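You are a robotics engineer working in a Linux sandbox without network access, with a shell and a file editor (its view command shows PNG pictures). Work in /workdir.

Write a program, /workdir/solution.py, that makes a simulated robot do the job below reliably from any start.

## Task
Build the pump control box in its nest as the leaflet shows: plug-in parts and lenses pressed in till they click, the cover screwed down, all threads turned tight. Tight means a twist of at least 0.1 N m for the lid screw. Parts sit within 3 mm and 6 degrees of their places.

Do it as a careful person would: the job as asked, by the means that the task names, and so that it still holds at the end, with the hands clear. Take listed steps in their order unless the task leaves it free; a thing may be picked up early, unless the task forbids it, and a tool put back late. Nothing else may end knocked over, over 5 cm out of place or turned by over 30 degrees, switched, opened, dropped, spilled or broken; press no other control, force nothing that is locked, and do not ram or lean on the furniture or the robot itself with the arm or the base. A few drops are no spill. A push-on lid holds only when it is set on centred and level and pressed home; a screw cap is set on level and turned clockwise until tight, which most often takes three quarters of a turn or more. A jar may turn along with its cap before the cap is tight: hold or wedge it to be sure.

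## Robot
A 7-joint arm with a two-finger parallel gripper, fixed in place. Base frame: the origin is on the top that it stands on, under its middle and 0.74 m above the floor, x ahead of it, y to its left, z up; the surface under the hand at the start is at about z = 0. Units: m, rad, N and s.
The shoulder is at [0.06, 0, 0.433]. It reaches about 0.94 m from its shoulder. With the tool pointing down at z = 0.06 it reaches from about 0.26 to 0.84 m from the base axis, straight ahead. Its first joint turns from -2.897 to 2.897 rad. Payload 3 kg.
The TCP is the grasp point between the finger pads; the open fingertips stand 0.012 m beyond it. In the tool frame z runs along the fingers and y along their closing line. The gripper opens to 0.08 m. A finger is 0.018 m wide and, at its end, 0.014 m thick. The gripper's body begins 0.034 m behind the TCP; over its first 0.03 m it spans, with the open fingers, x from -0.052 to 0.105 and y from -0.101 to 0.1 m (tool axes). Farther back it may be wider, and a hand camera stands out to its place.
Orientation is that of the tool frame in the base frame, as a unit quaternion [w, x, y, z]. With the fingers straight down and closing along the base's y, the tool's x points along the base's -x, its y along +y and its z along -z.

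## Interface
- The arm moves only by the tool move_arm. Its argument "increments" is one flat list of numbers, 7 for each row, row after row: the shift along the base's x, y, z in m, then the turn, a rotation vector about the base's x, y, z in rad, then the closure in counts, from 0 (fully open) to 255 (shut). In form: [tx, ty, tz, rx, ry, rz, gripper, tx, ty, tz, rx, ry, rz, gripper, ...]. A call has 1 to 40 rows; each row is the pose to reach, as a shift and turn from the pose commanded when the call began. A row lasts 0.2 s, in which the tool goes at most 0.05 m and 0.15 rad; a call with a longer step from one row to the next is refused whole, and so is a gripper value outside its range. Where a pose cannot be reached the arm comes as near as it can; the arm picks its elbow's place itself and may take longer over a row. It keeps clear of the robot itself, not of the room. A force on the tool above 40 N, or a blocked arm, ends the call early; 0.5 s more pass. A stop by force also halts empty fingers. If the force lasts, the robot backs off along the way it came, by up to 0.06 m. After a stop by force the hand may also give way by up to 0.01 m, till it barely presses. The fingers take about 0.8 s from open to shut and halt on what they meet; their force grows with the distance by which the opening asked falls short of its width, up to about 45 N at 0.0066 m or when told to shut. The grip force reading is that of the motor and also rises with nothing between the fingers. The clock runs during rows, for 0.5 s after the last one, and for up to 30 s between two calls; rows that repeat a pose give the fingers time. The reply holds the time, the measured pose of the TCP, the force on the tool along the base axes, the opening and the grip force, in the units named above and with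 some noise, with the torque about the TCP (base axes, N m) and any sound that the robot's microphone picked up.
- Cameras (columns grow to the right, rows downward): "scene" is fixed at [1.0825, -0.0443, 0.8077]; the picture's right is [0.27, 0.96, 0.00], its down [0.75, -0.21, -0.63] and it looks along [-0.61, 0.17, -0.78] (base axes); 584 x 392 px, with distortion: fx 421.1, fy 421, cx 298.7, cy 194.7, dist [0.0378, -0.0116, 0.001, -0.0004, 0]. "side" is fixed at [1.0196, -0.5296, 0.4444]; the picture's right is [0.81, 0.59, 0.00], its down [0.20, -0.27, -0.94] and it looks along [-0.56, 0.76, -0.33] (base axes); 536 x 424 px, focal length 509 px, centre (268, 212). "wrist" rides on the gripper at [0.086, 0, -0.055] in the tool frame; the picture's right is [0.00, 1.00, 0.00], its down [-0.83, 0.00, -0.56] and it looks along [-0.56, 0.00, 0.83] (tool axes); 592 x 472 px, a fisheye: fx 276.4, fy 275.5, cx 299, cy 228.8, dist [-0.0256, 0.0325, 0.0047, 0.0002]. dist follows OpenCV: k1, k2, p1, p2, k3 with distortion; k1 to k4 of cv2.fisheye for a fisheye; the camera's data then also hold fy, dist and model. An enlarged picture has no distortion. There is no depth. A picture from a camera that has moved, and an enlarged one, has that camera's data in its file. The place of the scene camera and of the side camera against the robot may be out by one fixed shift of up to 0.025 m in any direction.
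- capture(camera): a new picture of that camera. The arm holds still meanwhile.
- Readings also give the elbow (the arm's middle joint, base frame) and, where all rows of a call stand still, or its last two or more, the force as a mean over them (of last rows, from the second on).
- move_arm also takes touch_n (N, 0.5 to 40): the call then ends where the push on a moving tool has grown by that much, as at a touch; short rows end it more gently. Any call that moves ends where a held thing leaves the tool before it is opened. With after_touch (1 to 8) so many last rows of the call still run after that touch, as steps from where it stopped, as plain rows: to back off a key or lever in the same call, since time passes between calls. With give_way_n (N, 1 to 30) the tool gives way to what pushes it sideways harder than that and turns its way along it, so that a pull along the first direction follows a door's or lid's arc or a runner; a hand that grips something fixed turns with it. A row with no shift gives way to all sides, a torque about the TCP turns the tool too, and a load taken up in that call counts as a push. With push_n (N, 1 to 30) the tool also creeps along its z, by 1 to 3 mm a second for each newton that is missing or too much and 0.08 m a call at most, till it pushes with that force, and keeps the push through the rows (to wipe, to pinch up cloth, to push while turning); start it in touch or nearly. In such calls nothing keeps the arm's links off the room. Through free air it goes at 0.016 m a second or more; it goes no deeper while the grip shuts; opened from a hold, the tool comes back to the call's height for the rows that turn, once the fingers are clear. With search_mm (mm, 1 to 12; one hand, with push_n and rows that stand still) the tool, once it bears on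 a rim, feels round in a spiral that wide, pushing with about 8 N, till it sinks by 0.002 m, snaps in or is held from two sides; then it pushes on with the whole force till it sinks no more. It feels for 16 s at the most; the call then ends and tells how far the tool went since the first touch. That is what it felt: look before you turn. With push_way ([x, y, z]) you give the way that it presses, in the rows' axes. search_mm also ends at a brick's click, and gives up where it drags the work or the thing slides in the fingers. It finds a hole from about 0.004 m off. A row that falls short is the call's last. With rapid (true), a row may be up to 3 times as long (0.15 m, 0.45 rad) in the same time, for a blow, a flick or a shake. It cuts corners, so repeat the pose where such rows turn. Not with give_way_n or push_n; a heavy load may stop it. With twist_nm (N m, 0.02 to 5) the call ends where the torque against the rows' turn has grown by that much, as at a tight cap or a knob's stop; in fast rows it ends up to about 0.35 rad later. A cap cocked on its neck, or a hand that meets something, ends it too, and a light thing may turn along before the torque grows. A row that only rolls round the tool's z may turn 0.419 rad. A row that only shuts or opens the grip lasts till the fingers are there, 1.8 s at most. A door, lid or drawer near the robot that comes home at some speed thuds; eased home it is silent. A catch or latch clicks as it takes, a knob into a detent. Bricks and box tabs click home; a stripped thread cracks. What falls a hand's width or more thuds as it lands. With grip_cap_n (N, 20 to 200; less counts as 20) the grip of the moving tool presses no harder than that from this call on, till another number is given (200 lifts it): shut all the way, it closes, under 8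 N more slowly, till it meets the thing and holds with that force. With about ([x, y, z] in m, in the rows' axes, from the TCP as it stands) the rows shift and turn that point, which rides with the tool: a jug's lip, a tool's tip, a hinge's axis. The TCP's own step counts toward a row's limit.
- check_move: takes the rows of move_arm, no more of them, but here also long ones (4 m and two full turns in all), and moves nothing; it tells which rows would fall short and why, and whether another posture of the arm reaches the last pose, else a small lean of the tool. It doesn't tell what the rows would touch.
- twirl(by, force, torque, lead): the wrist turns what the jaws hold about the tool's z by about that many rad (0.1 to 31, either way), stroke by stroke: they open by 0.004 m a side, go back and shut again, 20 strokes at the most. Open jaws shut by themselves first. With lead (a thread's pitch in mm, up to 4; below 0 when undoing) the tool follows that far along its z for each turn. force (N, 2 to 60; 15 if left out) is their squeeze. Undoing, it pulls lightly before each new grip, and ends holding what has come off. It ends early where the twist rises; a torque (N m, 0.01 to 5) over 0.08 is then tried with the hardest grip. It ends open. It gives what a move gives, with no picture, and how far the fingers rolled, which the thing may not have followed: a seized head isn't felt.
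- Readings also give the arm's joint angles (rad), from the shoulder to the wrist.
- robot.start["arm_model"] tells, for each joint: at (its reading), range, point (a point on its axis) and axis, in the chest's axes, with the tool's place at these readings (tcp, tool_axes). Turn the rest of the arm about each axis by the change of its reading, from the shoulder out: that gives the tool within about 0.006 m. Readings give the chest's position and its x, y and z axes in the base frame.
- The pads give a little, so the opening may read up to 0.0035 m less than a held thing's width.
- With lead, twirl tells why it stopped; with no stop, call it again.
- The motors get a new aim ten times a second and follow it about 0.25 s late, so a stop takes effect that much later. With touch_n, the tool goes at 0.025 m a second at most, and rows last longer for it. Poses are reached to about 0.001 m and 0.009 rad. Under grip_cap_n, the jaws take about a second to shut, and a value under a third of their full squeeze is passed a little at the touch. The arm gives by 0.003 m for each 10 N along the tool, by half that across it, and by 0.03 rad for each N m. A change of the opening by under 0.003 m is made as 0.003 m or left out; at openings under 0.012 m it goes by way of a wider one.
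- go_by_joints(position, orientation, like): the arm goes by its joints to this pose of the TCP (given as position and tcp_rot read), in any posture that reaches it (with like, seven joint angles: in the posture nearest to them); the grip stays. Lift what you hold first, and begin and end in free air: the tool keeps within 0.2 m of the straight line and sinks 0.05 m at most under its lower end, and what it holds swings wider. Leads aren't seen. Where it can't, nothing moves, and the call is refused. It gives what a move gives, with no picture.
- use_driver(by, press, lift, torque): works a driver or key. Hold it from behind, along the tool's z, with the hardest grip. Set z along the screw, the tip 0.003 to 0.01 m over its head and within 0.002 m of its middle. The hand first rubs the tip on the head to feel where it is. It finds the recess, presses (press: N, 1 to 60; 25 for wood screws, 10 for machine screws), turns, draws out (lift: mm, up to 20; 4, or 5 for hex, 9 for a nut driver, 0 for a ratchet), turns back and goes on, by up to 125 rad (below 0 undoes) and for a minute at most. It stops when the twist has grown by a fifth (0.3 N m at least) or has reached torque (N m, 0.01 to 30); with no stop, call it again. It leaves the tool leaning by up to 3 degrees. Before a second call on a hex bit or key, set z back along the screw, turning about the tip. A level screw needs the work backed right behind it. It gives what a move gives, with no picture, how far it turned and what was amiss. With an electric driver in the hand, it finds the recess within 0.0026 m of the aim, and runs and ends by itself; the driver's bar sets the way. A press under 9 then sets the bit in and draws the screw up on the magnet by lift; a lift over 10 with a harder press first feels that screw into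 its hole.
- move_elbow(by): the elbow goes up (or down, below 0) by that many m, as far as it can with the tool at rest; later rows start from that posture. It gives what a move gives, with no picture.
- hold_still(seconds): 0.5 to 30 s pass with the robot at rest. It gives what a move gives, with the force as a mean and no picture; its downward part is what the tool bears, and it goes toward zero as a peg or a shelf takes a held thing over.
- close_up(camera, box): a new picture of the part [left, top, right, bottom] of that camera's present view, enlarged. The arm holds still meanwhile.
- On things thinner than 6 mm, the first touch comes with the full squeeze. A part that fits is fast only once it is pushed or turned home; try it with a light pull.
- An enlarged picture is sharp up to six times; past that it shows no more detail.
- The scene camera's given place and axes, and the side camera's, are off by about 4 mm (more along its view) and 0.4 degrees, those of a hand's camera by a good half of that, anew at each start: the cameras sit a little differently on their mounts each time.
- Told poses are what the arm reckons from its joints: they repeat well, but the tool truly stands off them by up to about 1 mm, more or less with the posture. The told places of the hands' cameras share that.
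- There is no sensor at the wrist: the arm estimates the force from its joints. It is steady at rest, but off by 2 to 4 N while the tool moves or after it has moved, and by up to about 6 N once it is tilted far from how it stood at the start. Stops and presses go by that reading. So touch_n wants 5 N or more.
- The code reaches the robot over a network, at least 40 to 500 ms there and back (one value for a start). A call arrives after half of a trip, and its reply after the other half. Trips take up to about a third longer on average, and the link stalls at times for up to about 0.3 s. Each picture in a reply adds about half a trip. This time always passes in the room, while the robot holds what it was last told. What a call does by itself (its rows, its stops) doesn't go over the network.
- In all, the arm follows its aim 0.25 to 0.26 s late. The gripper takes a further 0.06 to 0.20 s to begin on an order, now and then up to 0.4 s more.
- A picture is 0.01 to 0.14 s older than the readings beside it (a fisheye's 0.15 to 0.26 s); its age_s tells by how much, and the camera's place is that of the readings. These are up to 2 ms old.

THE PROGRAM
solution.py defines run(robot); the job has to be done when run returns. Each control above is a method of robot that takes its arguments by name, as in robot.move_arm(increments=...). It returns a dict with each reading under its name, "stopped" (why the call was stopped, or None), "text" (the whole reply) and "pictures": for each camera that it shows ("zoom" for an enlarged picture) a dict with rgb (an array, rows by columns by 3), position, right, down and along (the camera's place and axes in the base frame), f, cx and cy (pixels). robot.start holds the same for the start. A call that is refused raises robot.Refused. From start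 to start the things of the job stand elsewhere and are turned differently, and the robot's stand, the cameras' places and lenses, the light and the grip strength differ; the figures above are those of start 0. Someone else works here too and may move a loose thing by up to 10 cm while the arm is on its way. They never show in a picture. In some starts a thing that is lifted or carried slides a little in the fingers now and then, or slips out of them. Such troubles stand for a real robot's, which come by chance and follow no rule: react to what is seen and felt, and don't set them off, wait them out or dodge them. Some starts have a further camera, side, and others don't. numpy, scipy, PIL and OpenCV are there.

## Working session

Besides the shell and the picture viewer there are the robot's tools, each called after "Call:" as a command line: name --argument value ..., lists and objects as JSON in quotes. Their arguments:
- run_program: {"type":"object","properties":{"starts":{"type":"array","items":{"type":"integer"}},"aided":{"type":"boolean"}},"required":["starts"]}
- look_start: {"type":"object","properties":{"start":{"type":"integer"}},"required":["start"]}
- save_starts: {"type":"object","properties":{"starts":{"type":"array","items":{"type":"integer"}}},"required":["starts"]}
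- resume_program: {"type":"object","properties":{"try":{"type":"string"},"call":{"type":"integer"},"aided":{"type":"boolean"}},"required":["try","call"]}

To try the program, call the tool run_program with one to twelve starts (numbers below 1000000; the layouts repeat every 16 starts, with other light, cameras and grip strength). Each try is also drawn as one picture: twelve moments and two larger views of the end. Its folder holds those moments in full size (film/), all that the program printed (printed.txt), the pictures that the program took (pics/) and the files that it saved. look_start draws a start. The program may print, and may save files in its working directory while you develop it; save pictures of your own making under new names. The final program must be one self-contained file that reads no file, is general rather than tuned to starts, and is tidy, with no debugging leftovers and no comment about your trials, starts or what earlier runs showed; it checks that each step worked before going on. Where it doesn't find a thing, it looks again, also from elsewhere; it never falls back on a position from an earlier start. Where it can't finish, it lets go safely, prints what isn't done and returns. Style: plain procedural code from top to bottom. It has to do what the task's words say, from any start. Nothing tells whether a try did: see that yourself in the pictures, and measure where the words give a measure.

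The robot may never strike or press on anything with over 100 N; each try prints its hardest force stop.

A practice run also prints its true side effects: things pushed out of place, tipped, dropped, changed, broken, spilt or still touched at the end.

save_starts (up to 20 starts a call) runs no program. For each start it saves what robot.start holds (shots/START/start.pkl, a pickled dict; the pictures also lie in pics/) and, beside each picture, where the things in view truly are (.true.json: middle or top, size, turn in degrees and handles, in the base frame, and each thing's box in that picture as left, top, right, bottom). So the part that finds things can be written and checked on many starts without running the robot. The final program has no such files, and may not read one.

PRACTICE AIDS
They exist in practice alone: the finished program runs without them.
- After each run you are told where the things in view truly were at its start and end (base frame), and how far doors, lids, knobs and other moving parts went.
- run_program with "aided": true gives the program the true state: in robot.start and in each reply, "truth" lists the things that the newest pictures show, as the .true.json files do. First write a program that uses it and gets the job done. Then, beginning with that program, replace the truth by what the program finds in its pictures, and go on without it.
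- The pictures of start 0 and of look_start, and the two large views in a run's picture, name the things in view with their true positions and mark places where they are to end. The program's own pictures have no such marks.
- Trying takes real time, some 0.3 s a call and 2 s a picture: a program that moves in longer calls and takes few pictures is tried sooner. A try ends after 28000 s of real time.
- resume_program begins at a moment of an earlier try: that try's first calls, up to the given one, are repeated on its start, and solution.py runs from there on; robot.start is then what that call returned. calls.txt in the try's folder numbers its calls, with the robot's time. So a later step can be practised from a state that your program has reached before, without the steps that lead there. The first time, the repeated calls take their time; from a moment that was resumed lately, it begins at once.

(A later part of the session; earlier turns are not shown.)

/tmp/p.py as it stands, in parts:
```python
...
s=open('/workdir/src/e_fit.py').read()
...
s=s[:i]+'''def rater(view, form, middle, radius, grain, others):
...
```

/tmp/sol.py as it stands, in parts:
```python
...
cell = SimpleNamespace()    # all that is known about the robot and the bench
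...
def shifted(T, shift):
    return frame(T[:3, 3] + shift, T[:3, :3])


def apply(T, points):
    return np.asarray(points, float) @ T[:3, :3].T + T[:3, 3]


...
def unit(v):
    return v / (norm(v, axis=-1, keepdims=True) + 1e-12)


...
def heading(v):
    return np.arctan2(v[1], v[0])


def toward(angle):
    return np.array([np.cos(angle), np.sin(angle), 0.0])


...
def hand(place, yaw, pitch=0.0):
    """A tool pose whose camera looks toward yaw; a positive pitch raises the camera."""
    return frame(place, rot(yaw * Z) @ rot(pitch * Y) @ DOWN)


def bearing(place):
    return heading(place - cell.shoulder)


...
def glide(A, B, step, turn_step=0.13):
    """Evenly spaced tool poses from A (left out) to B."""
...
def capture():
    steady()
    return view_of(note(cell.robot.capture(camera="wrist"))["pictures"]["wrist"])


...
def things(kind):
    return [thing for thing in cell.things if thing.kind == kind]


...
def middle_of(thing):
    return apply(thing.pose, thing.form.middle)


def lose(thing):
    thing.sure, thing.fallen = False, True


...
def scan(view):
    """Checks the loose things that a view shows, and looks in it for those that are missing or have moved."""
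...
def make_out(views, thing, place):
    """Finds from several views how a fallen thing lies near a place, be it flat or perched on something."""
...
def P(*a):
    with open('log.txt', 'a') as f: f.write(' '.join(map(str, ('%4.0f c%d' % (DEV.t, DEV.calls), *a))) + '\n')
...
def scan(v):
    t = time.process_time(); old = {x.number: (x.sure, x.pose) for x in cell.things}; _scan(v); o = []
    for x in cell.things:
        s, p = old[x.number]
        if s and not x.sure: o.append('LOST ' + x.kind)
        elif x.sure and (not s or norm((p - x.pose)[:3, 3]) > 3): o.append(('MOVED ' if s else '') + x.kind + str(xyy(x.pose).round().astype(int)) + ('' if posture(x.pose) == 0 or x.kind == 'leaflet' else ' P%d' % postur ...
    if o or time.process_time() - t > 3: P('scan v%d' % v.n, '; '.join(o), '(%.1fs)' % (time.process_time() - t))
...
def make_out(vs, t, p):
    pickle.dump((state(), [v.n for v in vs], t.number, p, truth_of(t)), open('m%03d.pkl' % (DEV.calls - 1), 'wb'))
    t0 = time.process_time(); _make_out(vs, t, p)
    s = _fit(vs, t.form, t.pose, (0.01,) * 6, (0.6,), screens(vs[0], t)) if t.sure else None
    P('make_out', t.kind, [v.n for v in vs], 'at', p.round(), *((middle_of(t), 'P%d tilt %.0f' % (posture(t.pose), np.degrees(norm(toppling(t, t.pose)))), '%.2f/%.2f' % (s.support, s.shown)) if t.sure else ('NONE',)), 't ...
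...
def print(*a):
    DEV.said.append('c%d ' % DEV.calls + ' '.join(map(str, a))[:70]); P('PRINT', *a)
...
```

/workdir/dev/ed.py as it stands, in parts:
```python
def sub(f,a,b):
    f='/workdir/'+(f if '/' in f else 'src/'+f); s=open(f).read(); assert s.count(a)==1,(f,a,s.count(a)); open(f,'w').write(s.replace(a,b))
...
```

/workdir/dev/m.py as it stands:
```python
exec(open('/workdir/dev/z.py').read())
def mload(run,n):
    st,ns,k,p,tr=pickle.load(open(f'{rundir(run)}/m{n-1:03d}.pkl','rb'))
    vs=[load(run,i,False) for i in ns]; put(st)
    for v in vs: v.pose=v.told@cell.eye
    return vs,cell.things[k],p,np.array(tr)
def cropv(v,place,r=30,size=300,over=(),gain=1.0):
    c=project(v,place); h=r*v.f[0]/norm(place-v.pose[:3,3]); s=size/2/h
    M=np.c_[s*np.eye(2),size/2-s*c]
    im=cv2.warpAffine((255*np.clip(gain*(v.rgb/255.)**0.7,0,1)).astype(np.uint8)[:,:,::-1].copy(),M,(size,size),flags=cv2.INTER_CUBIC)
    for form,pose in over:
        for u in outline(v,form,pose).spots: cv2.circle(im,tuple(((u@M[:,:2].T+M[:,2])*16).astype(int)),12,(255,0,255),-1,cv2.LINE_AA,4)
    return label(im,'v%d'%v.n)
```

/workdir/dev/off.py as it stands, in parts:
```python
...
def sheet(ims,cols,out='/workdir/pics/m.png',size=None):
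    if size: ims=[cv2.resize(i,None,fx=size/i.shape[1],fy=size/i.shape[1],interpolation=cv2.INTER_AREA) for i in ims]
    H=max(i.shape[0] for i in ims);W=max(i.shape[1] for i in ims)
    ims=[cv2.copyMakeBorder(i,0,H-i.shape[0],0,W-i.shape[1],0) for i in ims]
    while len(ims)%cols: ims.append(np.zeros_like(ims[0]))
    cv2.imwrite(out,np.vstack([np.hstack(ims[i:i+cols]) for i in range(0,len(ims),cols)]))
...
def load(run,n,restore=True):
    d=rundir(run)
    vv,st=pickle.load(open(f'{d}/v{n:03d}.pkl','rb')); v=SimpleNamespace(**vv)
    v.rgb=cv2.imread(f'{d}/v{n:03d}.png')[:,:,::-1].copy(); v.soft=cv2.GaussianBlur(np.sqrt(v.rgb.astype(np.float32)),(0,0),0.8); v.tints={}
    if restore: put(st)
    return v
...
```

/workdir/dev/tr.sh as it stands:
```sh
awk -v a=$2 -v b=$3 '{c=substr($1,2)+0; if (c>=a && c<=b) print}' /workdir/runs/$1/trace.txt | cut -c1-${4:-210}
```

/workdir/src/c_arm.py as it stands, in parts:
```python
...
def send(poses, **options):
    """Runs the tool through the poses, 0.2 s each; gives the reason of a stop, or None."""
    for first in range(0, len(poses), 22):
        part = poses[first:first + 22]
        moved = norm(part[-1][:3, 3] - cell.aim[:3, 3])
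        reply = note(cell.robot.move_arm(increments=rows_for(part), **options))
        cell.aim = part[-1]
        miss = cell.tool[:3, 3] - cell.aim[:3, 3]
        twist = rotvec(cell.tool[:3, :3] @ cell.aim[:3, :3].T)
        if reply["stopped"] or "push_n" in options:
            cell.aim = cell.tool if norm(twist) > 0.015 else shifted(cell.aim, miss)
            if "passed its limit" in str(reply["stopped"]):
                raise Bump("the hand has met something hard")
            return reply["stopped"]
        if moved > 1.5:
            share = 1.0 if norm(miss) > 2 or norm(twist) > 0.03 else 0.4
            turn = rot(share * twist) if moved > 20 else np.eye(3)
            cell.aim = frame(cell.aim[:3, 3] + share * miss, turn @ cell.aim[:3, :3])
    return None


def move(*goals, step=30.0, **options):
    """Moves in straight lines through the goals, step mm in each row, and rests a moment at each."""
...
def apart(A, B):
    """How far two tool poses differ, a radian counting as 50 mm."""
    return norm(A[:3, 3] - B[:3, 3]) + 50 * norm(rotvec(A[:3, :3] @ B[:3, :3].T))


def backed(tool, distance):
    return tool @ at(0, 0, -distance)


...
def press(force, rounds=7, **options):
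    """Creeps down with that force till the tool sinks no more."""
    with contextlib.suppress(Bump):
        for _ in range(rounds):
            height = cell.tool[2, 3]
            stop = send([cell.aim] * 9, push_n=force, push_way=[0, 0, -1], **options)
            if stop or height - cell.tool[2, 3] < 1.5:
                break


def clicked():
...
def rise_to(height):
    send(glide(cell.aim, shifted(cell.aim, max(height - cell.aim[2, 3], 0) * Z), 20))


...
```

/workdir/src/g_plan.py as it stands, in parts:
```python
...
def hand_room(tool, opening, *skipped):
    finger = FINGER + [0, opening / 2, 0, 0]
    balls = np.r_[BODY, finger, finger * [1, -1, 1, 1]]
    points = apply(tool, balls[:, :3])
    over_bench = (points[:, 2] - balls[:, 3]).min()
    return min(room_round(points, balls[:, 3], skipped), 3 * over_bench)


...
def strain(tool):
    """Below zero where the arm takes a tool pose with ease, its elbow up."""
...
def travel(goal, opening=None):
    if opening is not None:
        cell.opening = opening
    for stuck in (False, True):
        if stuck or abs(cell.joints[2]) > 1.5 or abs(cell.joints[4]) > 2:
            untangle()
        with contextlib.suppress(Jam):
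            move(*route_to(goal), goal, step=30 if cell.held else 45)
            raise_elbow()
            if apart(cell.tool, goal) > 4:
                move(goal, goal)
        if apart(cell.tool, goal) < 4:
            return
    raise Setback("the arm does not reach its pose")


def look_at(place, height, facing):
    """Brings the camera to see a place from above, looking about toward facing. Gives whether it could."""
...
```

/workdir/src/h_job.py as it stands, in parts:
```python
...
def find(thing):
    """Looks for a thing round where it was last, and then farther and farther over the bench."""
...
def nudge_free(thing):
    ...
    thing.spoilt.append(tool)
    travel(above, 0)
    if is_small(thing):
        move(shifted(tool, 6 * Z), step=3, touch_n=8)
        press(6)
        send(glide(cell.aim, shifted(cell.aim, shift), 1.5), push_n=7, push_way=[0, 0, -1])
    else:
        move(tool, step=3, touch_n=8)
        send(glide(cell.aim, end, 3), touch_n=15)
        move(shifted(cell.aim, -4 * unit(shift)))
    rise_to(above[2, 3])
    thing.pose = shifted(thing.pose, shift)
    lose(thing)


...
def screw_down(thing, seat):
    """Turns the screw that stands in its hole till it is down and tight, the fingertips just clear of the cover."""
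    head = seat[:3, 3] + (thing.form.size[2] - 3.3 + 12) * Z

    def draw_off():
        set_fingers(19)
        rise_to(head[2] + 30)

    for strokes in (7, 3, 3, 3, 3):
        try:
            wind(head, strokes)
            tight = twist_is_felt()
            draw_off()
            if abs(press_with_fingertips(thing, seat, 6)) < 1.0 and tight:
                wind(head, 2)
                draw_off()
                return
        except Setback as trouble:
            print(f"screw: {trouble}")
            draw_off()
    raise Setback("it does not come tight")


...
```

```bash
cd /workdir; cat > /tmp/e.py <<'E'
exec(open('/workdir/dev/ed.py').read())
sub('c_arm.py','''if reply["stopped"] or "push_n" in options:''','''if reply["stopped"] or "push_n" in options or "out of reach" in reply["text"]:''')
sub('g_plan.py','''            if apart(cell.tool, goal) > 4:
                move(goal, goal)''','''            if 4 < apart(cell.tool, goal) < 25:
                move(goal, goal)''')
sub('h_job.py','''        except Setback as trouble:
            print(f"{kind}: {trouble}")''','''        except (Setback, cell.robot.Refused) as trouble:
            print(f"{kind}: {trouble}")''')
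E
python3 /tmp/e.py
cat > dev/pushtest.py <<'E'

def build_in(kind, host, seats):
    thing = things('cover')[0]; seats.clear()
    if kind != 'cover': return
    def push(face, pitch, step, far, touch, opening=0):
        handle = thing.form.solids[1]
        way, edge = heading(thing.pose[:3, :3] @ face), apply(thing.pose, handle[:3] + handle[3:6] * (Z - face))
        place = edge - 12 * Z - (13 + 12 * abs(pitch)) * toward(way)
        tools = [backed(hand(place + 9 * abs(np.sin(pitch)) * Z, way + t, pitch * s), 12) for t, s in ((0, 1), (np.pi, -1))]
        tool = min(tools, key=strain)
        if strain(tool) > 0 or hand_room(tool, 0) < 1.5: P('skip', pitch, strain(tool), hand_room(tool, 0)); return
        travel(shifted(tool, 40 * Z), opening); move(tool, step=3, touch_n=8); end = shifted(tool, far * toward(way)); stops = []
        for _ in range(6):
            try: s = send(glide(cell.aim, end, step), **({'touch_n': touch} if touch else {}))
            except Bump: s = 'LIMIT'
            if not s: break
            stops.append(s[-5:])
        P('PUSH', 'pitch', pitch, 'step', step, 'touch', touch, 'open', opening, 'stops', len(stops), stops)
        move(shifted(cell.aim, -4 * toward(way))); rise_to(100)
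        thing.pose = shifted(thing.pose, (far - 4) * toward(way))
        look_at(middle_of(thing), 240, heading(-cell.tool[:3, 0])); scan(capture())
        if not thing.sure: lose(thing); find(thing)
    out = Y if (thing.pose[:3, 1] @ toward(bearing(middle_of(thing)))) > 0 else -Y
    push(out, 0.3, 3, 80, 15)
    for rep in range(2):
      for pitch, step, touch, opening in ((0, 3, 15, 0), (0.3, 3, 15, 0), (-0.3, 3, 15, 0), (0, 1, 15, 0), (0.3, 1, 15, 0), (0, 3, 15, 30), (0.3, 3, 15, 30)):
        for face in (out, -out):
            with contextlib.suppress(Setback): push(face, pitch, step, 50, touch, opening)
E
sh dev/mk.sh dev/pushtest.py
```

```text
1974 solution.py
```

Call:
run_program --starts '[76,77,92,93]'

```text
start 76: the program ran to its end; ended at 662 s after 300 calls; force stops 0; side effects: none; picture: runs/045_start76/film.png
truly, at the start (base frame, m): cable grommet middle [0.351, 0.127, 0.009], turned -4.0 degrees; cable grommet middle [0.234, 0.156, 0.009], turned 20.0 degrees; cable grommet middle [0.274, 0.081, 0.009], turned 10.0 degrees; control board middle [0.212, 0.284, 0.014], turned -9.0 degrees; control box cover middle [-0.009, 0.318, 0.029], turned 12.0 degrees; mains plug middle [0.565, 0.071, 0.013], turned 17.0 degrees; motor plug middle [0.616, 0.056, 0.013], turned 0.0 degrees; sensor plug middle [0.709, 0.215, 0.013], turned -27.0 degrees; fuse carrier middle [0.714, 0.068, 0.012], turned -19.0 degrees; fuse carrier middle [0.864, 0.174, 0.012], turned -7.0 degrees; motor relay middle [0.626, 0.144, 0.018], turned 31.0 degrees; program module middle [0.613, 0.235, 0.016], turned -15.0 degrees; plug-in capacitor middle [0.757, 0.12, 0.022], turned -24.0 degrees; green lamp lens middle [0.625, 0.3, 0.014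], turned 0.0 degrees; red lamp lens middle [0.671, 0.3, 0.014], turned 1.0 degrees; lid screw middle [0.715, 0.3, 0.016], turned 0.0 degrees
truly, at the end (base frame, m): cable grommet middle [0.351, 0.127, 0.009], turned -4.0 degrees; cable grommet middle [0.234, 0.156, 0.009], turned 20.0 degrees; cable grommet middle [0.274, 0.081, 0.009], turned 10.0 degrees; control board middle [0.212, 0.284, 0.014], turned -9.0 degrees; control box cover middle [-0.017, 0.351, 0.029], turned 13.0 degrees; mains plug middle [0.565, 0.071, 0.013], turned 17.0 degrees; motor plug middle [0.616, 0.056, 0.013], turned 0.0 degrees; sensor plug middle [0.709, 0.215, 0.013], turned -27.0 degrees; fuse carrier middle [0.714, 0.068, 0.012], turned -19.0 degrees; fuse carrier middle [0.864, 0.174, 0.012], turned -7.0 degrees; motor relay middle [0.626, 0.144, 0.018], turned 31.0 degrees; program module middle [0.613, 0.235, 0.016], turned -15.0 degrees; plug-in capacitor middle [0.757, 0.12, 0.022], turned -24.0 degrees; green lamp lens middle [0.625, 0.3, 0.014], turned 0.0 degrees; red lamp lens middle [0.671, 0.3, 0.014], turned 1.0 degrees; lid screw middle [0.715, 0.3, 0.016], turned 0.0 degrees
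real 353 c300 The box is built.

start 77: the program ran to its end; ended at 717 s after 300 calls; force stops 0; side effects: none; picture: runs/045_start77/film.png
truly, at the start (base frame, m): cable grommet middle [0.291, 0.109, 0.009], turned 29.0 degrees; cable grommet middle [0.336, 0.127, 0.009], turned -12.0 degrees; cable grommet middle [0.204, 0.1, 0.009], turned 41.0 degrees; control board middle [0.203, 0.305, 0.014], turned -2.0 degrees; control box cover middle [-0.039, 0.303, 0.029], turned 26.0 degrees; mains plug middle [0.537, 0.075, 0.013], turned -1.0 degrees; motor plug middle [0.596, 0.091, 0.013], turned -14.0 degrees; sensor plug middle [0.671, 0.263, 0.013], turned 32.0 degrees; fuse carrier middle [0.701, 0.052, 0.012], turned 26.0 degrees; fuse carrier middle [0.878, 0.187, 0.012], turned 8.0 degrees; motor relay middle [0.606, 0.355, 0.018], turned 13.0 degrees; program module middle [0.73, 0.352, 0.016], turned 17.0 degrees; plug-in capacitor middle [0.776, 0.148, 0.022], turned 0.0 degrees; green lamp lens middle [0.625, 0.3, 0.014], turned 0.0 degrees; red lamp lens middle [0.67, 0.3, 0.014], turned 0.0 degrees; lid screw middle [0.715, 0.3, 0.016], turned 0.0 degrees
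truly, at the end (base frame, m): cable grommet middle [0.291, 0.109, 0.009], turned 29.0 degrees; cable grommet middle [0.336, 0.127, 0.009], turned -12.0 degrees; cable grommet middle [0.204, 0.1, 0.009], turned 41.0 degrees; control board middle [0.203, 0.305, 0.014], turned -2.0 degrees; control box cover middle [-0.015, 0.246, 0.029], turned 24.0 degrees; mains plug middle [0.537, 0.075, 0.013], turned -1.0 degrees; motor plug middle [0.596, 0.091, 0.013], turned -14.0 degrees; sensor plug middle [0.671, 0.263, 0.013], turned 32.0 degrees; fuse carrier middle [0.701, 0.052, 0.012], turned 26.0 degrees; fuse carrier middle [0.878, 0.187, 0.012], turned 8.0 degrees; motor relay middle [0.606, 0.355, 0.018], turned 13.0 degrees; program module middle [0.73, 0.352, 0.016], turned 17.0 degrees; plug-in capacitor middle [0.776, 0.148, 0.022], turned 0.0 degrees; green lamp lens middle [0.625, 0.3, 0.014], turned 0.0 degrees; red lamp lens middle [0.67, 0.3, 0.014], turned 0.0 degrees; lid screw middle [0.715, 0.3, 0.016], turned 0.0 degrees
real 384 c300 The box is built.

start 92: the program ran to its end; ended at 651 s after 316 calls; force stops 1, the hardest at 40 N; side effects: none; picture: runs/045_start92/film.png
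truly, at the start (base frame, m): cable grommet middle [0.351, 0.127, 0.009], turned -4.0 degrees; cable grommet middle [0.234, 0.156, 0.009], turned 20.0 degrees; cable grommet middle [0.274, 0.081, 0.009], turned 10.0 degrees; control board middle [0.212, 0.284, 0.014], turned -9.0 degrees; control box cover middle [-0.009, 0.318, 0.029], turned 12.0 degrees; mains plug middle [0.565, 0.071, 0.013], turned 17.0 degrees; motor plug middle [0.616, 0.056, 0.013], turned 0.0 degrees; sensor plug middle [0.709, 0.215, 0.013], turned -27.0 degrees; fuse carrier middle [0.714, 0.068, 0.012], turned -19.0 degrees; fuse carrier middle [0.864, 0.174, 0.012], turned -7.0 degrees; motor relay middle [0.626, 0.144, 0.018], turned 31.0 degrees; program module middle [0.613, 0.235, 0.016], turned -15.0 degrees; plug-in capacitor middle [0.757, 0.12, 0.022], turned -24.0 degrees; green lamp lens middle [0.625, 0.3, 0.014], turned 0.0 degrees; red lamp lens middle [0.671, 0.3, 0.014], turned 1.0 degrees; lid screw middle [0.715, 0.3, 0.016], turned 0.0 degrees
truly, at the end (base frame, m): cable grommet middle [0.351, 0.127, 0.009], turned -4.0 degrees; cable grommet middle [0.234, 0.156, 0.009], turned 20.0 degrees; cable grommet middle [0.274, 0.081, 0.009], turned 10.0 degrees; control board middle [0.212, 0.284, 0.014], turned -9.0 degrees; control box cover middle [-0.021, 0.357, 0.029], turned 9.0 degrees; mains plug middle [0.565, 0.071, 0.013], turned 17.0 degrees; motor plug middle [0.616, 0.056, 0.013], turned 0.0 degrees; sensor plug middle [0.709, 0.215, 0.013], turned -27.0 degrees; fuse carrier middle [0.714, 0.068, 0.012], turned -19.0 degrees; fuse carrier middle [0.864, 0.174, 0.012], turned -7.0 degrees; motor relay middle [0.626, 0.144, 0.018], turned 31.0 degrees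; program module middle [0.613, 0.235, 0.016], turned -15.0 degrees; plug-in capacitor middle [0.757, 0.12, 0.022], turned -24.0 degrees; green lamp lens middle [0.625, 0.3, 0.014], turned 0.0 degrees; red lamp lens middle [0.671, 0.3, 0.014], turned 1.0 degrees; lid screw middle [0.715, 0.3, 0.016], turned 0.0 degrees
real 348 c316 The box is built.

start 93: the program ran to its end; ended at 809 s after 397 calls; force stops 1, the hardest at 40 N; side effects: none; picture: runs/045_start93/film.png
truly, at the start (base frame, m): cable grommet middle [0.291, 0.109, 0.009], turned 29.0 degrees; cable grommet middle [0.336, 0.127, 0.009], turned -12.0 degrees; cable grommet middle [0.204, 0.1, 0.009], turned 41.0 degrees; control board middle [0.203, 0.305, 0.014], turned -2.0 degrees; control box cover middle [-0.039, 0.303, 0.029], turned 26.0 degrees; mains plug middle [0.537, 0.075, 0.013], turned -1.0 degrees; motor plug middle [0.596, 0.091, 0.013], turned -14.0 degrees; sensor plug middle [0.671, 0.263, 0.013], turned 32.0 degrees; fuse carrier middle [0.701, 0.052, 0.012], turned 26.0 degrees; fuse carrier middle [0.878, 0.187, 0.012], turned 8.0 degrees; motor relay middle [0.606, 0.355, 0.018], turned 13.0 degrees; program module middle [0.73, 0.352, 0.016], turned 17.0 degrees; plug-in capacitor middle [0.776, 0.148, 0.022], turned 0.0 degrees; green lamp lens middle [0.625, 0.3, 0.014], turned 0.0 degrees; red lamp lens middle [0.67, 0.3, 0.014], turned 0.0 degrees; lid screw middle [0.715, 0.3, 0.016], turned 0.0 degrees
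truly, at the end (base frame, m): cable grommet middle [0.291, 0.109, 0.009], turned 29.0 degrees; cable grommet middle [0.336, 0.127, 0.009], turned -12.0 degrees; cable grommet middle [0.204, 0.1, 0.009], turned 41.0 degrees; control board middle [0.203, 0.305, 0.014], turned -2.0 degrees; control box cover middle [-0.073, 0.323, 0.029], turned 25.0 degrees; mains plug middle [0.537, 0.075, 0.013], turned -1.0 degrees; motor plug middle [0.596, 0.091, 0.013], turned -14.0 degrees; sensor plug middle [0.671, 0.263, 0.013], turned 32.0 degrees; fuse carrier middle [0.701, 0.052, 0.012], turned 26.0 degrees; fuse carrier middle [0.878, 0.187, 0.012], turned 8.0 degrees; motor relay middle [0.606, 0.355, 0.018], turned 13.0 degrees; program module middle [0.73, 0.352, 0.016], turned 17.0 degrees; plug-in capacitor middle [0.776, 0.148, 0.022], turned 0.0 degrees; green lamp lens middle [0.625, 0.3, 0.014], turned 0.0 degrees; red lamp lens middle [0.67, 0.3, 0.014], turned 0.0 degrees; lid screw middle [0.715, 0.3, 0.016], turned 0.0 degrees
real 405 c397 The box is built.
```

```bash
cd /workdir; cat runs/045_start*/log.txt | grep PUSH | awk '{k=$5" step "$7" open "$11; n[k]++; s[k]+=$13} END {for (k in n) print k, n[k], s[k]}' | sort; cat runs/045_start*/log.txt | grep -o "limit at [0-9]* N" | sort | uniq -c; grep -c skip runs/045_start*/log.txt
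```

```text
-0.3 step 3 open 0 8 0
0 step 1 open 0 15 0
0 step 3 open 0 16 6
0 step 3 open 30 15 12
0.3 step 1 open 0 12 15
0.3 step 3 open 0 18 12
0.3 step 3 open 30 14 12
      2 limit at 40 N
runs/045_start76/log.txt:3
runs/045_start77/log.txt:8
runs/045_start92/log.txt:3
runs/045_start93/log.txt:2
```

```bash
cd /workdir; cat > /tmp/e.py <<'E'
exec(open('/workdir/dev/ed.py').read())
sub('h_job.py','''        send(glide(cell.aim, end, 3), touch_n=15)
        move(shifted(cell.aim, -4 * unit(shift)))
    rise_to(above[2, 3])
    thing.pose = shifted(thing.pose, shift)
''','''        with contextlib.suppress(Bump):
            for _ in range(4):
                if not send(glide(cell.aim, end, 1.5), touch_n=15) or norm(cell.force) > 8:
                    break
        move(shifted(cell.aim, -4 * unit(shift)))
    rise_to(above[2, 3])
    thing.pose = shifted(thing.pose, (cell.tool - tool)[:3, 3] * [1, 1, 0])
''')
E
python3 /tmp/e.py; sh dev/tr.sh 043_start60 150 160; sh dev/tr.sh 043_start60 208 226; sed -n 1,3p runs/043_start60/printed.txt | cut -c1-300; sh dev/lg.sh 043_start60 700 1200 200 | grep -v "fit \|scan" | grep -v "LIMIT\|twirl\|something hard" | head -30
```

```text
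c150 322.5 let_go/set_fingers [546.  261.4  90.3] roll -0.81 lean [19.4 58.2] gap 22.3 F [-3.3 -0.3  0.4] q [0.21, 1.13, 0.11, 1.29, 0.45, 1.66, 0.44] 
c151 324.5 let_go/move [591.3 245.9 116. ] roll -0.75 lean [19.4 58.2] gap 22.3 F [-3.8 -0.7 -2.6] q [0.18, 1.23, 0.11, 1.03, 0.42, 1.82, 0.49] 
c152 325.6 enlarge/steady [591.3 246.  116.1] roll -0.75 lean [19.4 58.2] gap 22.3 F [-3.8 -0.8 -2.7] q [0.18, 1.23, 0.11, 1.03, 0.42, 1.82, 0.49] 
c153 325.6 view_for/enlarge [591.3 246.  116.1] roll -0.75 lean [19.4 58.2] gap 22.3 F [-3.8 -0.8 -2.7] q [] 
c154 330.9 travel/move [551.8 259.5 113.7] roll 1.91 lean [ 5.7 16.9] gap 19.4 F [-1.7 -0.9 -1.1] q [-0.07, 0.76, 0.51, 1.97, -0.21, 0.74, -1.86] 
c155 333.9 travel/move [536.7 265.5 112.3] roll 3.00 lean [ 0.  -0.2] gap 19.4 F [-1.1 -1.3 -1. ] q [-0.05, 0.68, 0.49, 2.15, -0.72, 0.47, -2.5] 
c156 335.2 travel/raise_elbow [536.6 265.5 112.2] roll 3.00 lean [ 0.2 -0.2] gap 19.4 F [-1.2 -0.4 -0.4] q [0.3, 0.6, 0.18, 2.18, -0.28, 0.37, -2.8] out of reach, approached as far as the arm can: row 1
c157 336.7 settle/move [536.8 265.2  96.4] roll 3.00 lean [ 0.2 -0.3] gap 19.4 F [-1.9 -1.6 -0.9] q [0.31, 0.64, 0.16, 2.17, -0.29, 0.35, -2.79] 
c158 337.7 settle/move [536.7 265.2  98. ] roll 3.00 lean [ 0.  -0.2] gap 19.4 F [-0.8 -1.2 -0.9] q [0.31, 0.64, 0.16, 2.17, -0.29, 0.35, -2.79] 
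c159 339.6 wind/move [536.3 265.5  87.1] roll 3.00 lean [ 0.  -0.2] gap 19.4 F [-0.2 -1.8 -0.4] q [0.32, 0.67, 0.16, 2.16, -0.3, 0.33, -2.78] 
c160 340.6 wind/set_fingers [536.3 265.5  87.2] roll 3.00 lean [ 0.  -0.2] gap 9.4 F [-0.1 -1.8 -0.3] q [0.32, 0.67, 0.16, 2.16, -0.3, 0.33, -2.78] 
c208 408.5 wind/set_fingers [536.7 265.1  87. ] roll 3.00 lean [ 0.2 -0.2] gap 9.5 F [-1.8 -1.2  0.1] q [0.38, 0.66, 0.1, 2.16, -0.2, 0.32, -2.86] 
c209 410.4 wind/roll [536.7 265.3  87.1] roll 0.70 lean [-0.3  0.4] gap 9.5 F [-1.4 -1.3  0.5] q [0.84, 0.69, -0.28, 2.14, 0.49, 0.38, -1.05] 
c210 412.1 wind/roll [536.7 265.2  87.2] roll -1.60 lean [0.2 0. ] gap 9.4 F [-1.4 -0.2 -1.7] q [1.24, 0.84, -0.65, 2.08, 1.01, 0.57, 0.94] 
c211 413.1 wind/set_fingers [536.7 265.4  87.2] roll -1.60 lean [0.2 0. ] gap 19.4 F [-1.6 -0.8 -1.3] q [1.24, 0.84, -0.65, 2.08, 1.01, 0.57, 0.93] 
c212 414.1 wind/move [536.7 265.2  89.1] roll -1.60 lean [0.2 0. ] gap 19.4 F [-1.4 -0.8 -1.4] q [1.24, 0.84, -0.66, 2.09, 1.0, 0.57, 0.94] 
c213 416.0 wind/roll [536.6 265.2  89.4] roll 0.71 lean [ 0. -0.] gap 19.4 F [ 0.7 -1.4  0.1] q [0.86, 0.69, -0.29, 2.14, 0.52, 0.38, -1.07] 
c214 417.8 wind/roll [536.5 265.   89.4] roll 3.01 lean [ 0.  -0.2] gap 19.4 F [-0.1 -2.1 -1. ] q [0.38, 0.65, 0.1, 2.17, -0.19, 0.32, -2.87] 
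c215 418.8 wind/move [536.6 265.2  87.4] roll 3.00 lean [ 0.2 -0.2] gap 19.4 F [-0.5 -1.  -1.3] q [0.38, 0.66, 0.1, 2.16, -0.19, 0.32, -2.87] 
c216 427.2 screw_down/twist_is_felt [537.2 265.6  87.3] roll -0.00 lean [-0.1 -0.1] gap 17.5 F [-1.3 -1.2 -1. ] q [0.74, 0.67, -0.19, 2.15, 0.35, 0.34, -0.25] 
c217 427.9 draw_off/set_fingers [537.2 265.6  87.3] roll -0.00 lean [-0.1 -0.1] gap 17.5 F [-1.3 -1.2 -1. ] q [0.74, 0.67, -0.19, 2.15, 0.35, 0.34, -0.25] 
c218 428.9 draw_off/rise_to [536.9 265.2 116.7] roll -0.00 lean [-0.1 -0.1] gap 17.5 F [-1.5  0.8 -1.1] q [0.76, 0.6, -0.22, 2.18, 0.32, 0.39, -0.23] 
c219 431.4 travel/move [536.3 265.2 130. ] roll -0.76 lean [ 0.1 -0.2] gap 0.0 F [-1.2 -0.3 -1.8] q [0.92, 0.59, -0.37, 2.19, 0.49, 0.44, 0.42] 
c220 432.4 travel/raise_elbow [536.5 265.1 130.2] roll -0.76 lean [ 0.1 -0.2] gap 0.0 F [-1.5 -0.6 -1.1] q [0.74, 0.56, -0.21, 2.2, 0.27, 0.4, 0.57] out of reach, approached as far as the arm can: row 1
c221 434.0 settle/move [538.1 266.3 110.5] roll -0.76 lean [ 0.3 -0.6] gap 0.0 F [-3.6 -0.5 18.5] q [0.72, 0.61, -0.18, 2.18, 0.29, 0.36, 0.56] 
c222 435.0 settle/move [538.4 266.3 110.4] roll -0.77 lean [0.1 0.1] gap 0.0 F [-6.2 -0.4 32.1] q [0.72, 0.61, -0.18, 2.17, 0.29, 0.38, 0.56] 
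c223 435.9 settle/move [539.  267.  110.7] roll -0.78 lean [ 0.2 -0.1] gap 0.0 F [-1.6 -0.5 -0.5] q [0.72, 0.61, -0.18, 2.17, 0.29, 0.37, 0.57] 
c224 436.9 draw_off/set_fingers [539.2 267.  111.1] roll -0.78 lean [ 0.2 -0.3] gap 19.1 F [-1.  -0.1  3.7] q [0.72, 0.61, -0.18, 2.17, 0.29, 0.37, 0.57] 
c225 437.7 draw_off/rise_to [537.9 266.8 115.6] roll -0.78 lean [ 0.2 -0.1] gap 19.1 F [-1.2 -1.2 -1.7] q [0.73, 0.6, -0.19, 2.18, 0.29, 0.38, 0.57] 
c226 442.8 travel/move [536.5 265.5 113.2] roll 2.09 lean [-0.1  0.1] gap 19.1 F [-0.7 -0.5 -1.4] q [0.12, 0.63, 0.33, 2.17, -0.49, 0.42, -1.75] 
real 2674 w: the hand has met something hard | c869 screw: the hand has met something hard | c871 screw: it does not come tight | c952 screw: the hand has met something hard | c990 screw: the hand has met something hard | c1028 screw: the hand has met something hard | c1072 screw: the hand has met s
c871 PRINT screw: it does not come tight
c885 make_out screw [874, 877, 880, 884] at [537. 265. 0.] [537.1 265.1 70.3] P0 tilt 0 0.78/0.69 true [[536.0, 265.0, 86.0]] (11s)
c1112 PRINT screw: it does not come tight
c1126 make_out screw [1115, 1118, 1121, 1125] at [537. 265. 0.] [537.1 275.6 78.9] P1 tilt 0 0.60/1.00 true [[536.0, 276.0, 78.0]] (35s)
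c1126 grip none (5.3s)
c1130 press 8 [537.9 266.6 96.1] F [-0.3 0.5 7.3] 
c1132 drag_free [557.6 287.5 77.1 -2.1] (3.3s)
c1147 make_out screw [1134, 1137, 1141, 1146] at [557. 276. 0.] [541.9 278.6 78.9] P1 tilt 0 0.65/1.00 true [[541.0, 279.0, 78.0]] (42s)
c1147 grip screw at [542.5 290.5 77.1 -3.1] yaw 87 pitch -20 side 0 w 11 d 6 open 18 final True short 8 P1>0 
c1152 grip screw at [542.5 290.5 77.1 -3.1] yaw 87 pitch -20 side 0 w 11 d 6 open 18 final True short 8 P1>0 
c1156 take gap 9.5 (56.5s)
c1160 check_grip v1159 kept 0.53 slid 0.78 [-3.1 -0.3 4. ] [ 0. 0. -0.]
c1166 feel_in True proud 7.8 
c1170 see_in_seat v1169 0.79 [ 0.5 0.3 -0.3 -0. 0. 0. ] 
```

```bash
cd /workdir; cat src/e_fit.py | sed -n 100,240p; cat > /tmp/q.py <<'E'
exec(open('/workdir/dev/m.py').read())
vs,t,p,tr=mload('43_60',136)
make_out(vs,t,p); print(middle_of(t),tr)
ims=[cropv(v,tr[0],35,300,[(t.form,t.pose)]) for v in vs]
for n in (139,146,152):
    v=load('43_60',n); ims.append(cropv(v,{139:tr[0],146:v.tool[:3,3],152:np.array([536,265,80.])}[n],35,300))
sheet(ims,4)
E
python3 /tmp/q.py
```

```text
    """How well the picture has a shape's colours where they belong, from 0 to 1."""
    agree = 1.0
    for colour, points in form.signs:
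        points = apply(pose, points)
        points = points[in_sight(view, points, others)]
        if len(points) > 2:
            agree *= ramp(sample(view, tint(view, colour), points).mean(), -0.1, 0.25)
    return agree


def fit(views, form, pose, slack, reaches, others=(), axes=np.eye(3), eye_slack=np.zeros(6)):
    """Moves a shape till its edges lie on those in the pictures.

    slack tells how far each of the six ways of a nudge is expected to go, along the given axes;
    eye_slack does the same for the camera on its mount.
    """
    pivot = frame(apply(pose, form.middle), axes)
    slack, x = np.r_[slack, eye_slack], np.zeros(12)
    free = np.flatnonzero(slack)

    def moved(x):
        return pivot @ nudge(x[:6] * slack[:6]) @ inv(pivot) @ pose, cell.eye @ nudge(x[6:] * slack[6:])

    def misses(x):
        T, eye = moved(x)
        return np.concatenate([((project(t.view, apply(T, t.points), t.view.told @ eye) - t.spots) * t.across).sum(1)
                               for t in traces])

    for reach in reaches:
        for view in views:
            view.pose = view.told @ moved(x)[1]
        traces = [t for t in (trace(view, form, moved(x)[0], reach, others) for view in views) if t]
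        if not traces:
            return SimpleNamespace(pose=pose, eye=cell.eye, support=0.0, shown=0.0)
        miss = misses(x)
        slopes = np.array([misses(x + 0.01 * np.eye(12)[k]) - miss for k in free]).T / 0.01
        trust, step = 1500 * np.concatenate([t.weight for t in traces]), np.zeros(len(free))
        for _ in range(6):
            weight = trust / (1 + ((miss + slopes @ step) / (0.35 * reach)) ** 2)
            step = -np.linalg.solve(slopes.T * weight @ slopes + np.eye(len(free)), slopes.T @ (weight * miss) + x[free])
        x[free] += step
    pose, eye = moved(x)
    return SimpleNamespace(pose=pose, eye=eye, shown=np.mean([t.shown for t in traces]),
                           support=np.mean([t.support * signs_agree(t.view, form, pose, others) for t in traces]))


def ground(view, spots, height):
    """Where the rays through pixels meet a level plane."""
    flat = (np.asarray(spots, float) - view.centre) / view.f
    if view.fisheye is None:
        rays = np.concatenate([flat, np.ones_like(flat[..., :1])], -1)
    else:
        angles = np.linspace(0, 1.5, 300)
        bent = angles * (1 + sum(k * angles ** (2 * i + 2) for i, k in enumerate(view.fisheye)))
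        angle = np.interp(norm(flat, axis=-1, keepdims=True), bent, angles)
        rays = np.concatenate([unit(flat) * np.sin(angle), np.cos(angle)], -1)
    rays = rays @ view.pose[:3, :3].T
    return view.pose[:3, 3] + rays * (height - view.pose[2, 3]) / np.minimum(rays[..., 2:], -0.05)


def edge_maps(view, corner, zoom, size):
    """For eight directions, how well an edge runs near each pixel of a rescaled cut-out."""
    soft = cv2.GaussianBlur(view.soft, (0, 0), 0.6 / zoom)
    cut = cv2.warpAffine(soft, np.c_[zoom * np.eye(2), -zoom * corner], (size, size), borderMode=cv2.BORDER_REPLICATE)
    dx, dy = cv2.Sobel(cut, cv2.CV_32F, 1, 0) / 8, cv2.Sobel(cut, cv2.CV_32F, 0, 1) / 8
    full = np.sqrt((dx ** 2 + dy ** 2).sum(2)) + 1e-6
    maps = []
    for angle in np.arange(8) * np.pi / 8:
        part = norm(dx * np.cos(angle) + dy * np.sin(angle), axis=2)
        sharp = part - 0.8 * cv2.blur(part, (9, 9))
        edge = np.clip(sharp / 0.3, 0, 1) * (part / full) ** 6
        maps.append(cv2.GaussianBlur(cv2.dilate(edge.astype(np.float32), np.ones((3, 3))), (0, 0), 1.0))
    return np.array(maps)


def rater(view, form, middle, radius, grain):
    """A function that rates, to about grain mm, how well a view shows a shape at a pose plus each of some shifts."""
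    zoom = norm(middle - view.pose[:3, 3]) / view.f[0] / grain
    size = 2 * (int(1.5 * radius / grain) + 80)
    corner = project(view, middle) - size / 2 / zoom
    maps = edge_maps(view, corner, zoom, size)

    def rate(pose, shifts):
        edge = outline(view, form, pose)
        some = slice(None, None, 1 + len(edge.points) // 90)
        spots = project(view, apply(pose, edge.points[some]) + shifts[:, None])
        cells = np.clip((spots - corner) * zoom + 0.5, 0, size - 1).astype(int)
        way = np.round(heading(edge.across[some].T) * 8 / np.pi).astype(int) % 8
        score = maps[way, cells[..., 1], cells[..., 0]] @ edge.weight[some] * some.step
        for colour, points in form.signs:
            points = apply(pose, points[::1 + len(points) // 40]) + shifts[:, None]
            score += 0.4 * sample(view, tint(view, colour), points).mean(1)
        return score

    return rate


def merit(result):
    return result.support * min(result.shown, 0.7)


def match(view, form, place, radius, rests, others):
    """The best pose of a shape that rests, in one of the given ways, within radius of a place."""
    grain = form.radius / 36
    rate = rater(view, form, place + apply(rests[0], form.middle)[2] * Z, radius, grain)
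    steps = np.arange(-radius, radius + grain, 2 * grain)
    shifts = np.array([(x, y, 0) for x in steps for y in steps if np.hypot(x, y) < radius + 2 * grain])
    found = []
    for rest in rests:
        poses = [at(*place, yaw) @ rest
                 for yaw in np.arange(0, (form.repeat if abs(rest[2, 2]) > 0.9 else 2 * np.pi) + 0.01, np.radians(5))]
        table = np.array([rate(pose, shifts) for pose in poses])
        scores = table.max(1)
        peaks = scores * (scores >= np.maximum(np.roll(scores, 1), np.roll(scores, -1)))
        found += [fit([view], form, shifted(poses[k], shifts[table[k].argmax()]), (9, 9, 0, 0, 0, 9),
                      grain * np.array([6, 4, 3, 2, 1, 1]), others) for k in np.argsort(-peaks)[:4]]
    return max(found, key=merit)


def attitudes(form):
    """The rotations that a shape may have after a fall, evenly spread."""
    spacing = 0.33 if form.repeat else 0.2
    return [rot(tilt * toward(way)) @ rot(spin * Z) for tilt in np.arange(0, form.most_tilt, spacing * 0.95)
            for way in np.linspace(0, 2 * np.pi, 1 + int(2 * np.pi * np.sin(tilt) / spacing), endpoint=False)
            for spin in np.arange(0, form.repeat + 0.01 - spacing / 2 * bool(form.repeat), spacing)]


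def match_in_space(views, form, middle, others):
    """The best poses of a shape, tilted anyhow, whose middle is near a place that several views show."""
    grain, reach = form.radius / 16, form.radius / 2
    fine, count = (grain, 9) if form.repeat else (0.6 * grain, 11)
    rates = [rater(view, form, middle, reach, fine) for view in views]
    shifts = np.array([shift for shift in itertools.product(np.linspace(-reach, reach, count), repeat=3) if norm(shift) < 1.1 * reach])
    poses = [frame(middle - R @ form.middle, R) for R in attitudes(form)]
    table = np.array([sum(rate(pose, shifts) for rate in rates) for pose in poses])
    found = [fit(views, form, shifted(poses[k], shifts[table[k].argmax()]), (9,) * 6, grain * np.array([3, 2, 1.5, 1]), others)
             for k in np.argsort(-table.max(1))[:14]]
    return [fit(views, form, result.pose, (9,) * 6, grain * np.array([1.5, 1, 0.7, 0.5, 0.5]), others)
            for result in sorted(found, key=merit)[-5:]]
[463.04 263.47  94.94] [[444. 263.  94.]]
```

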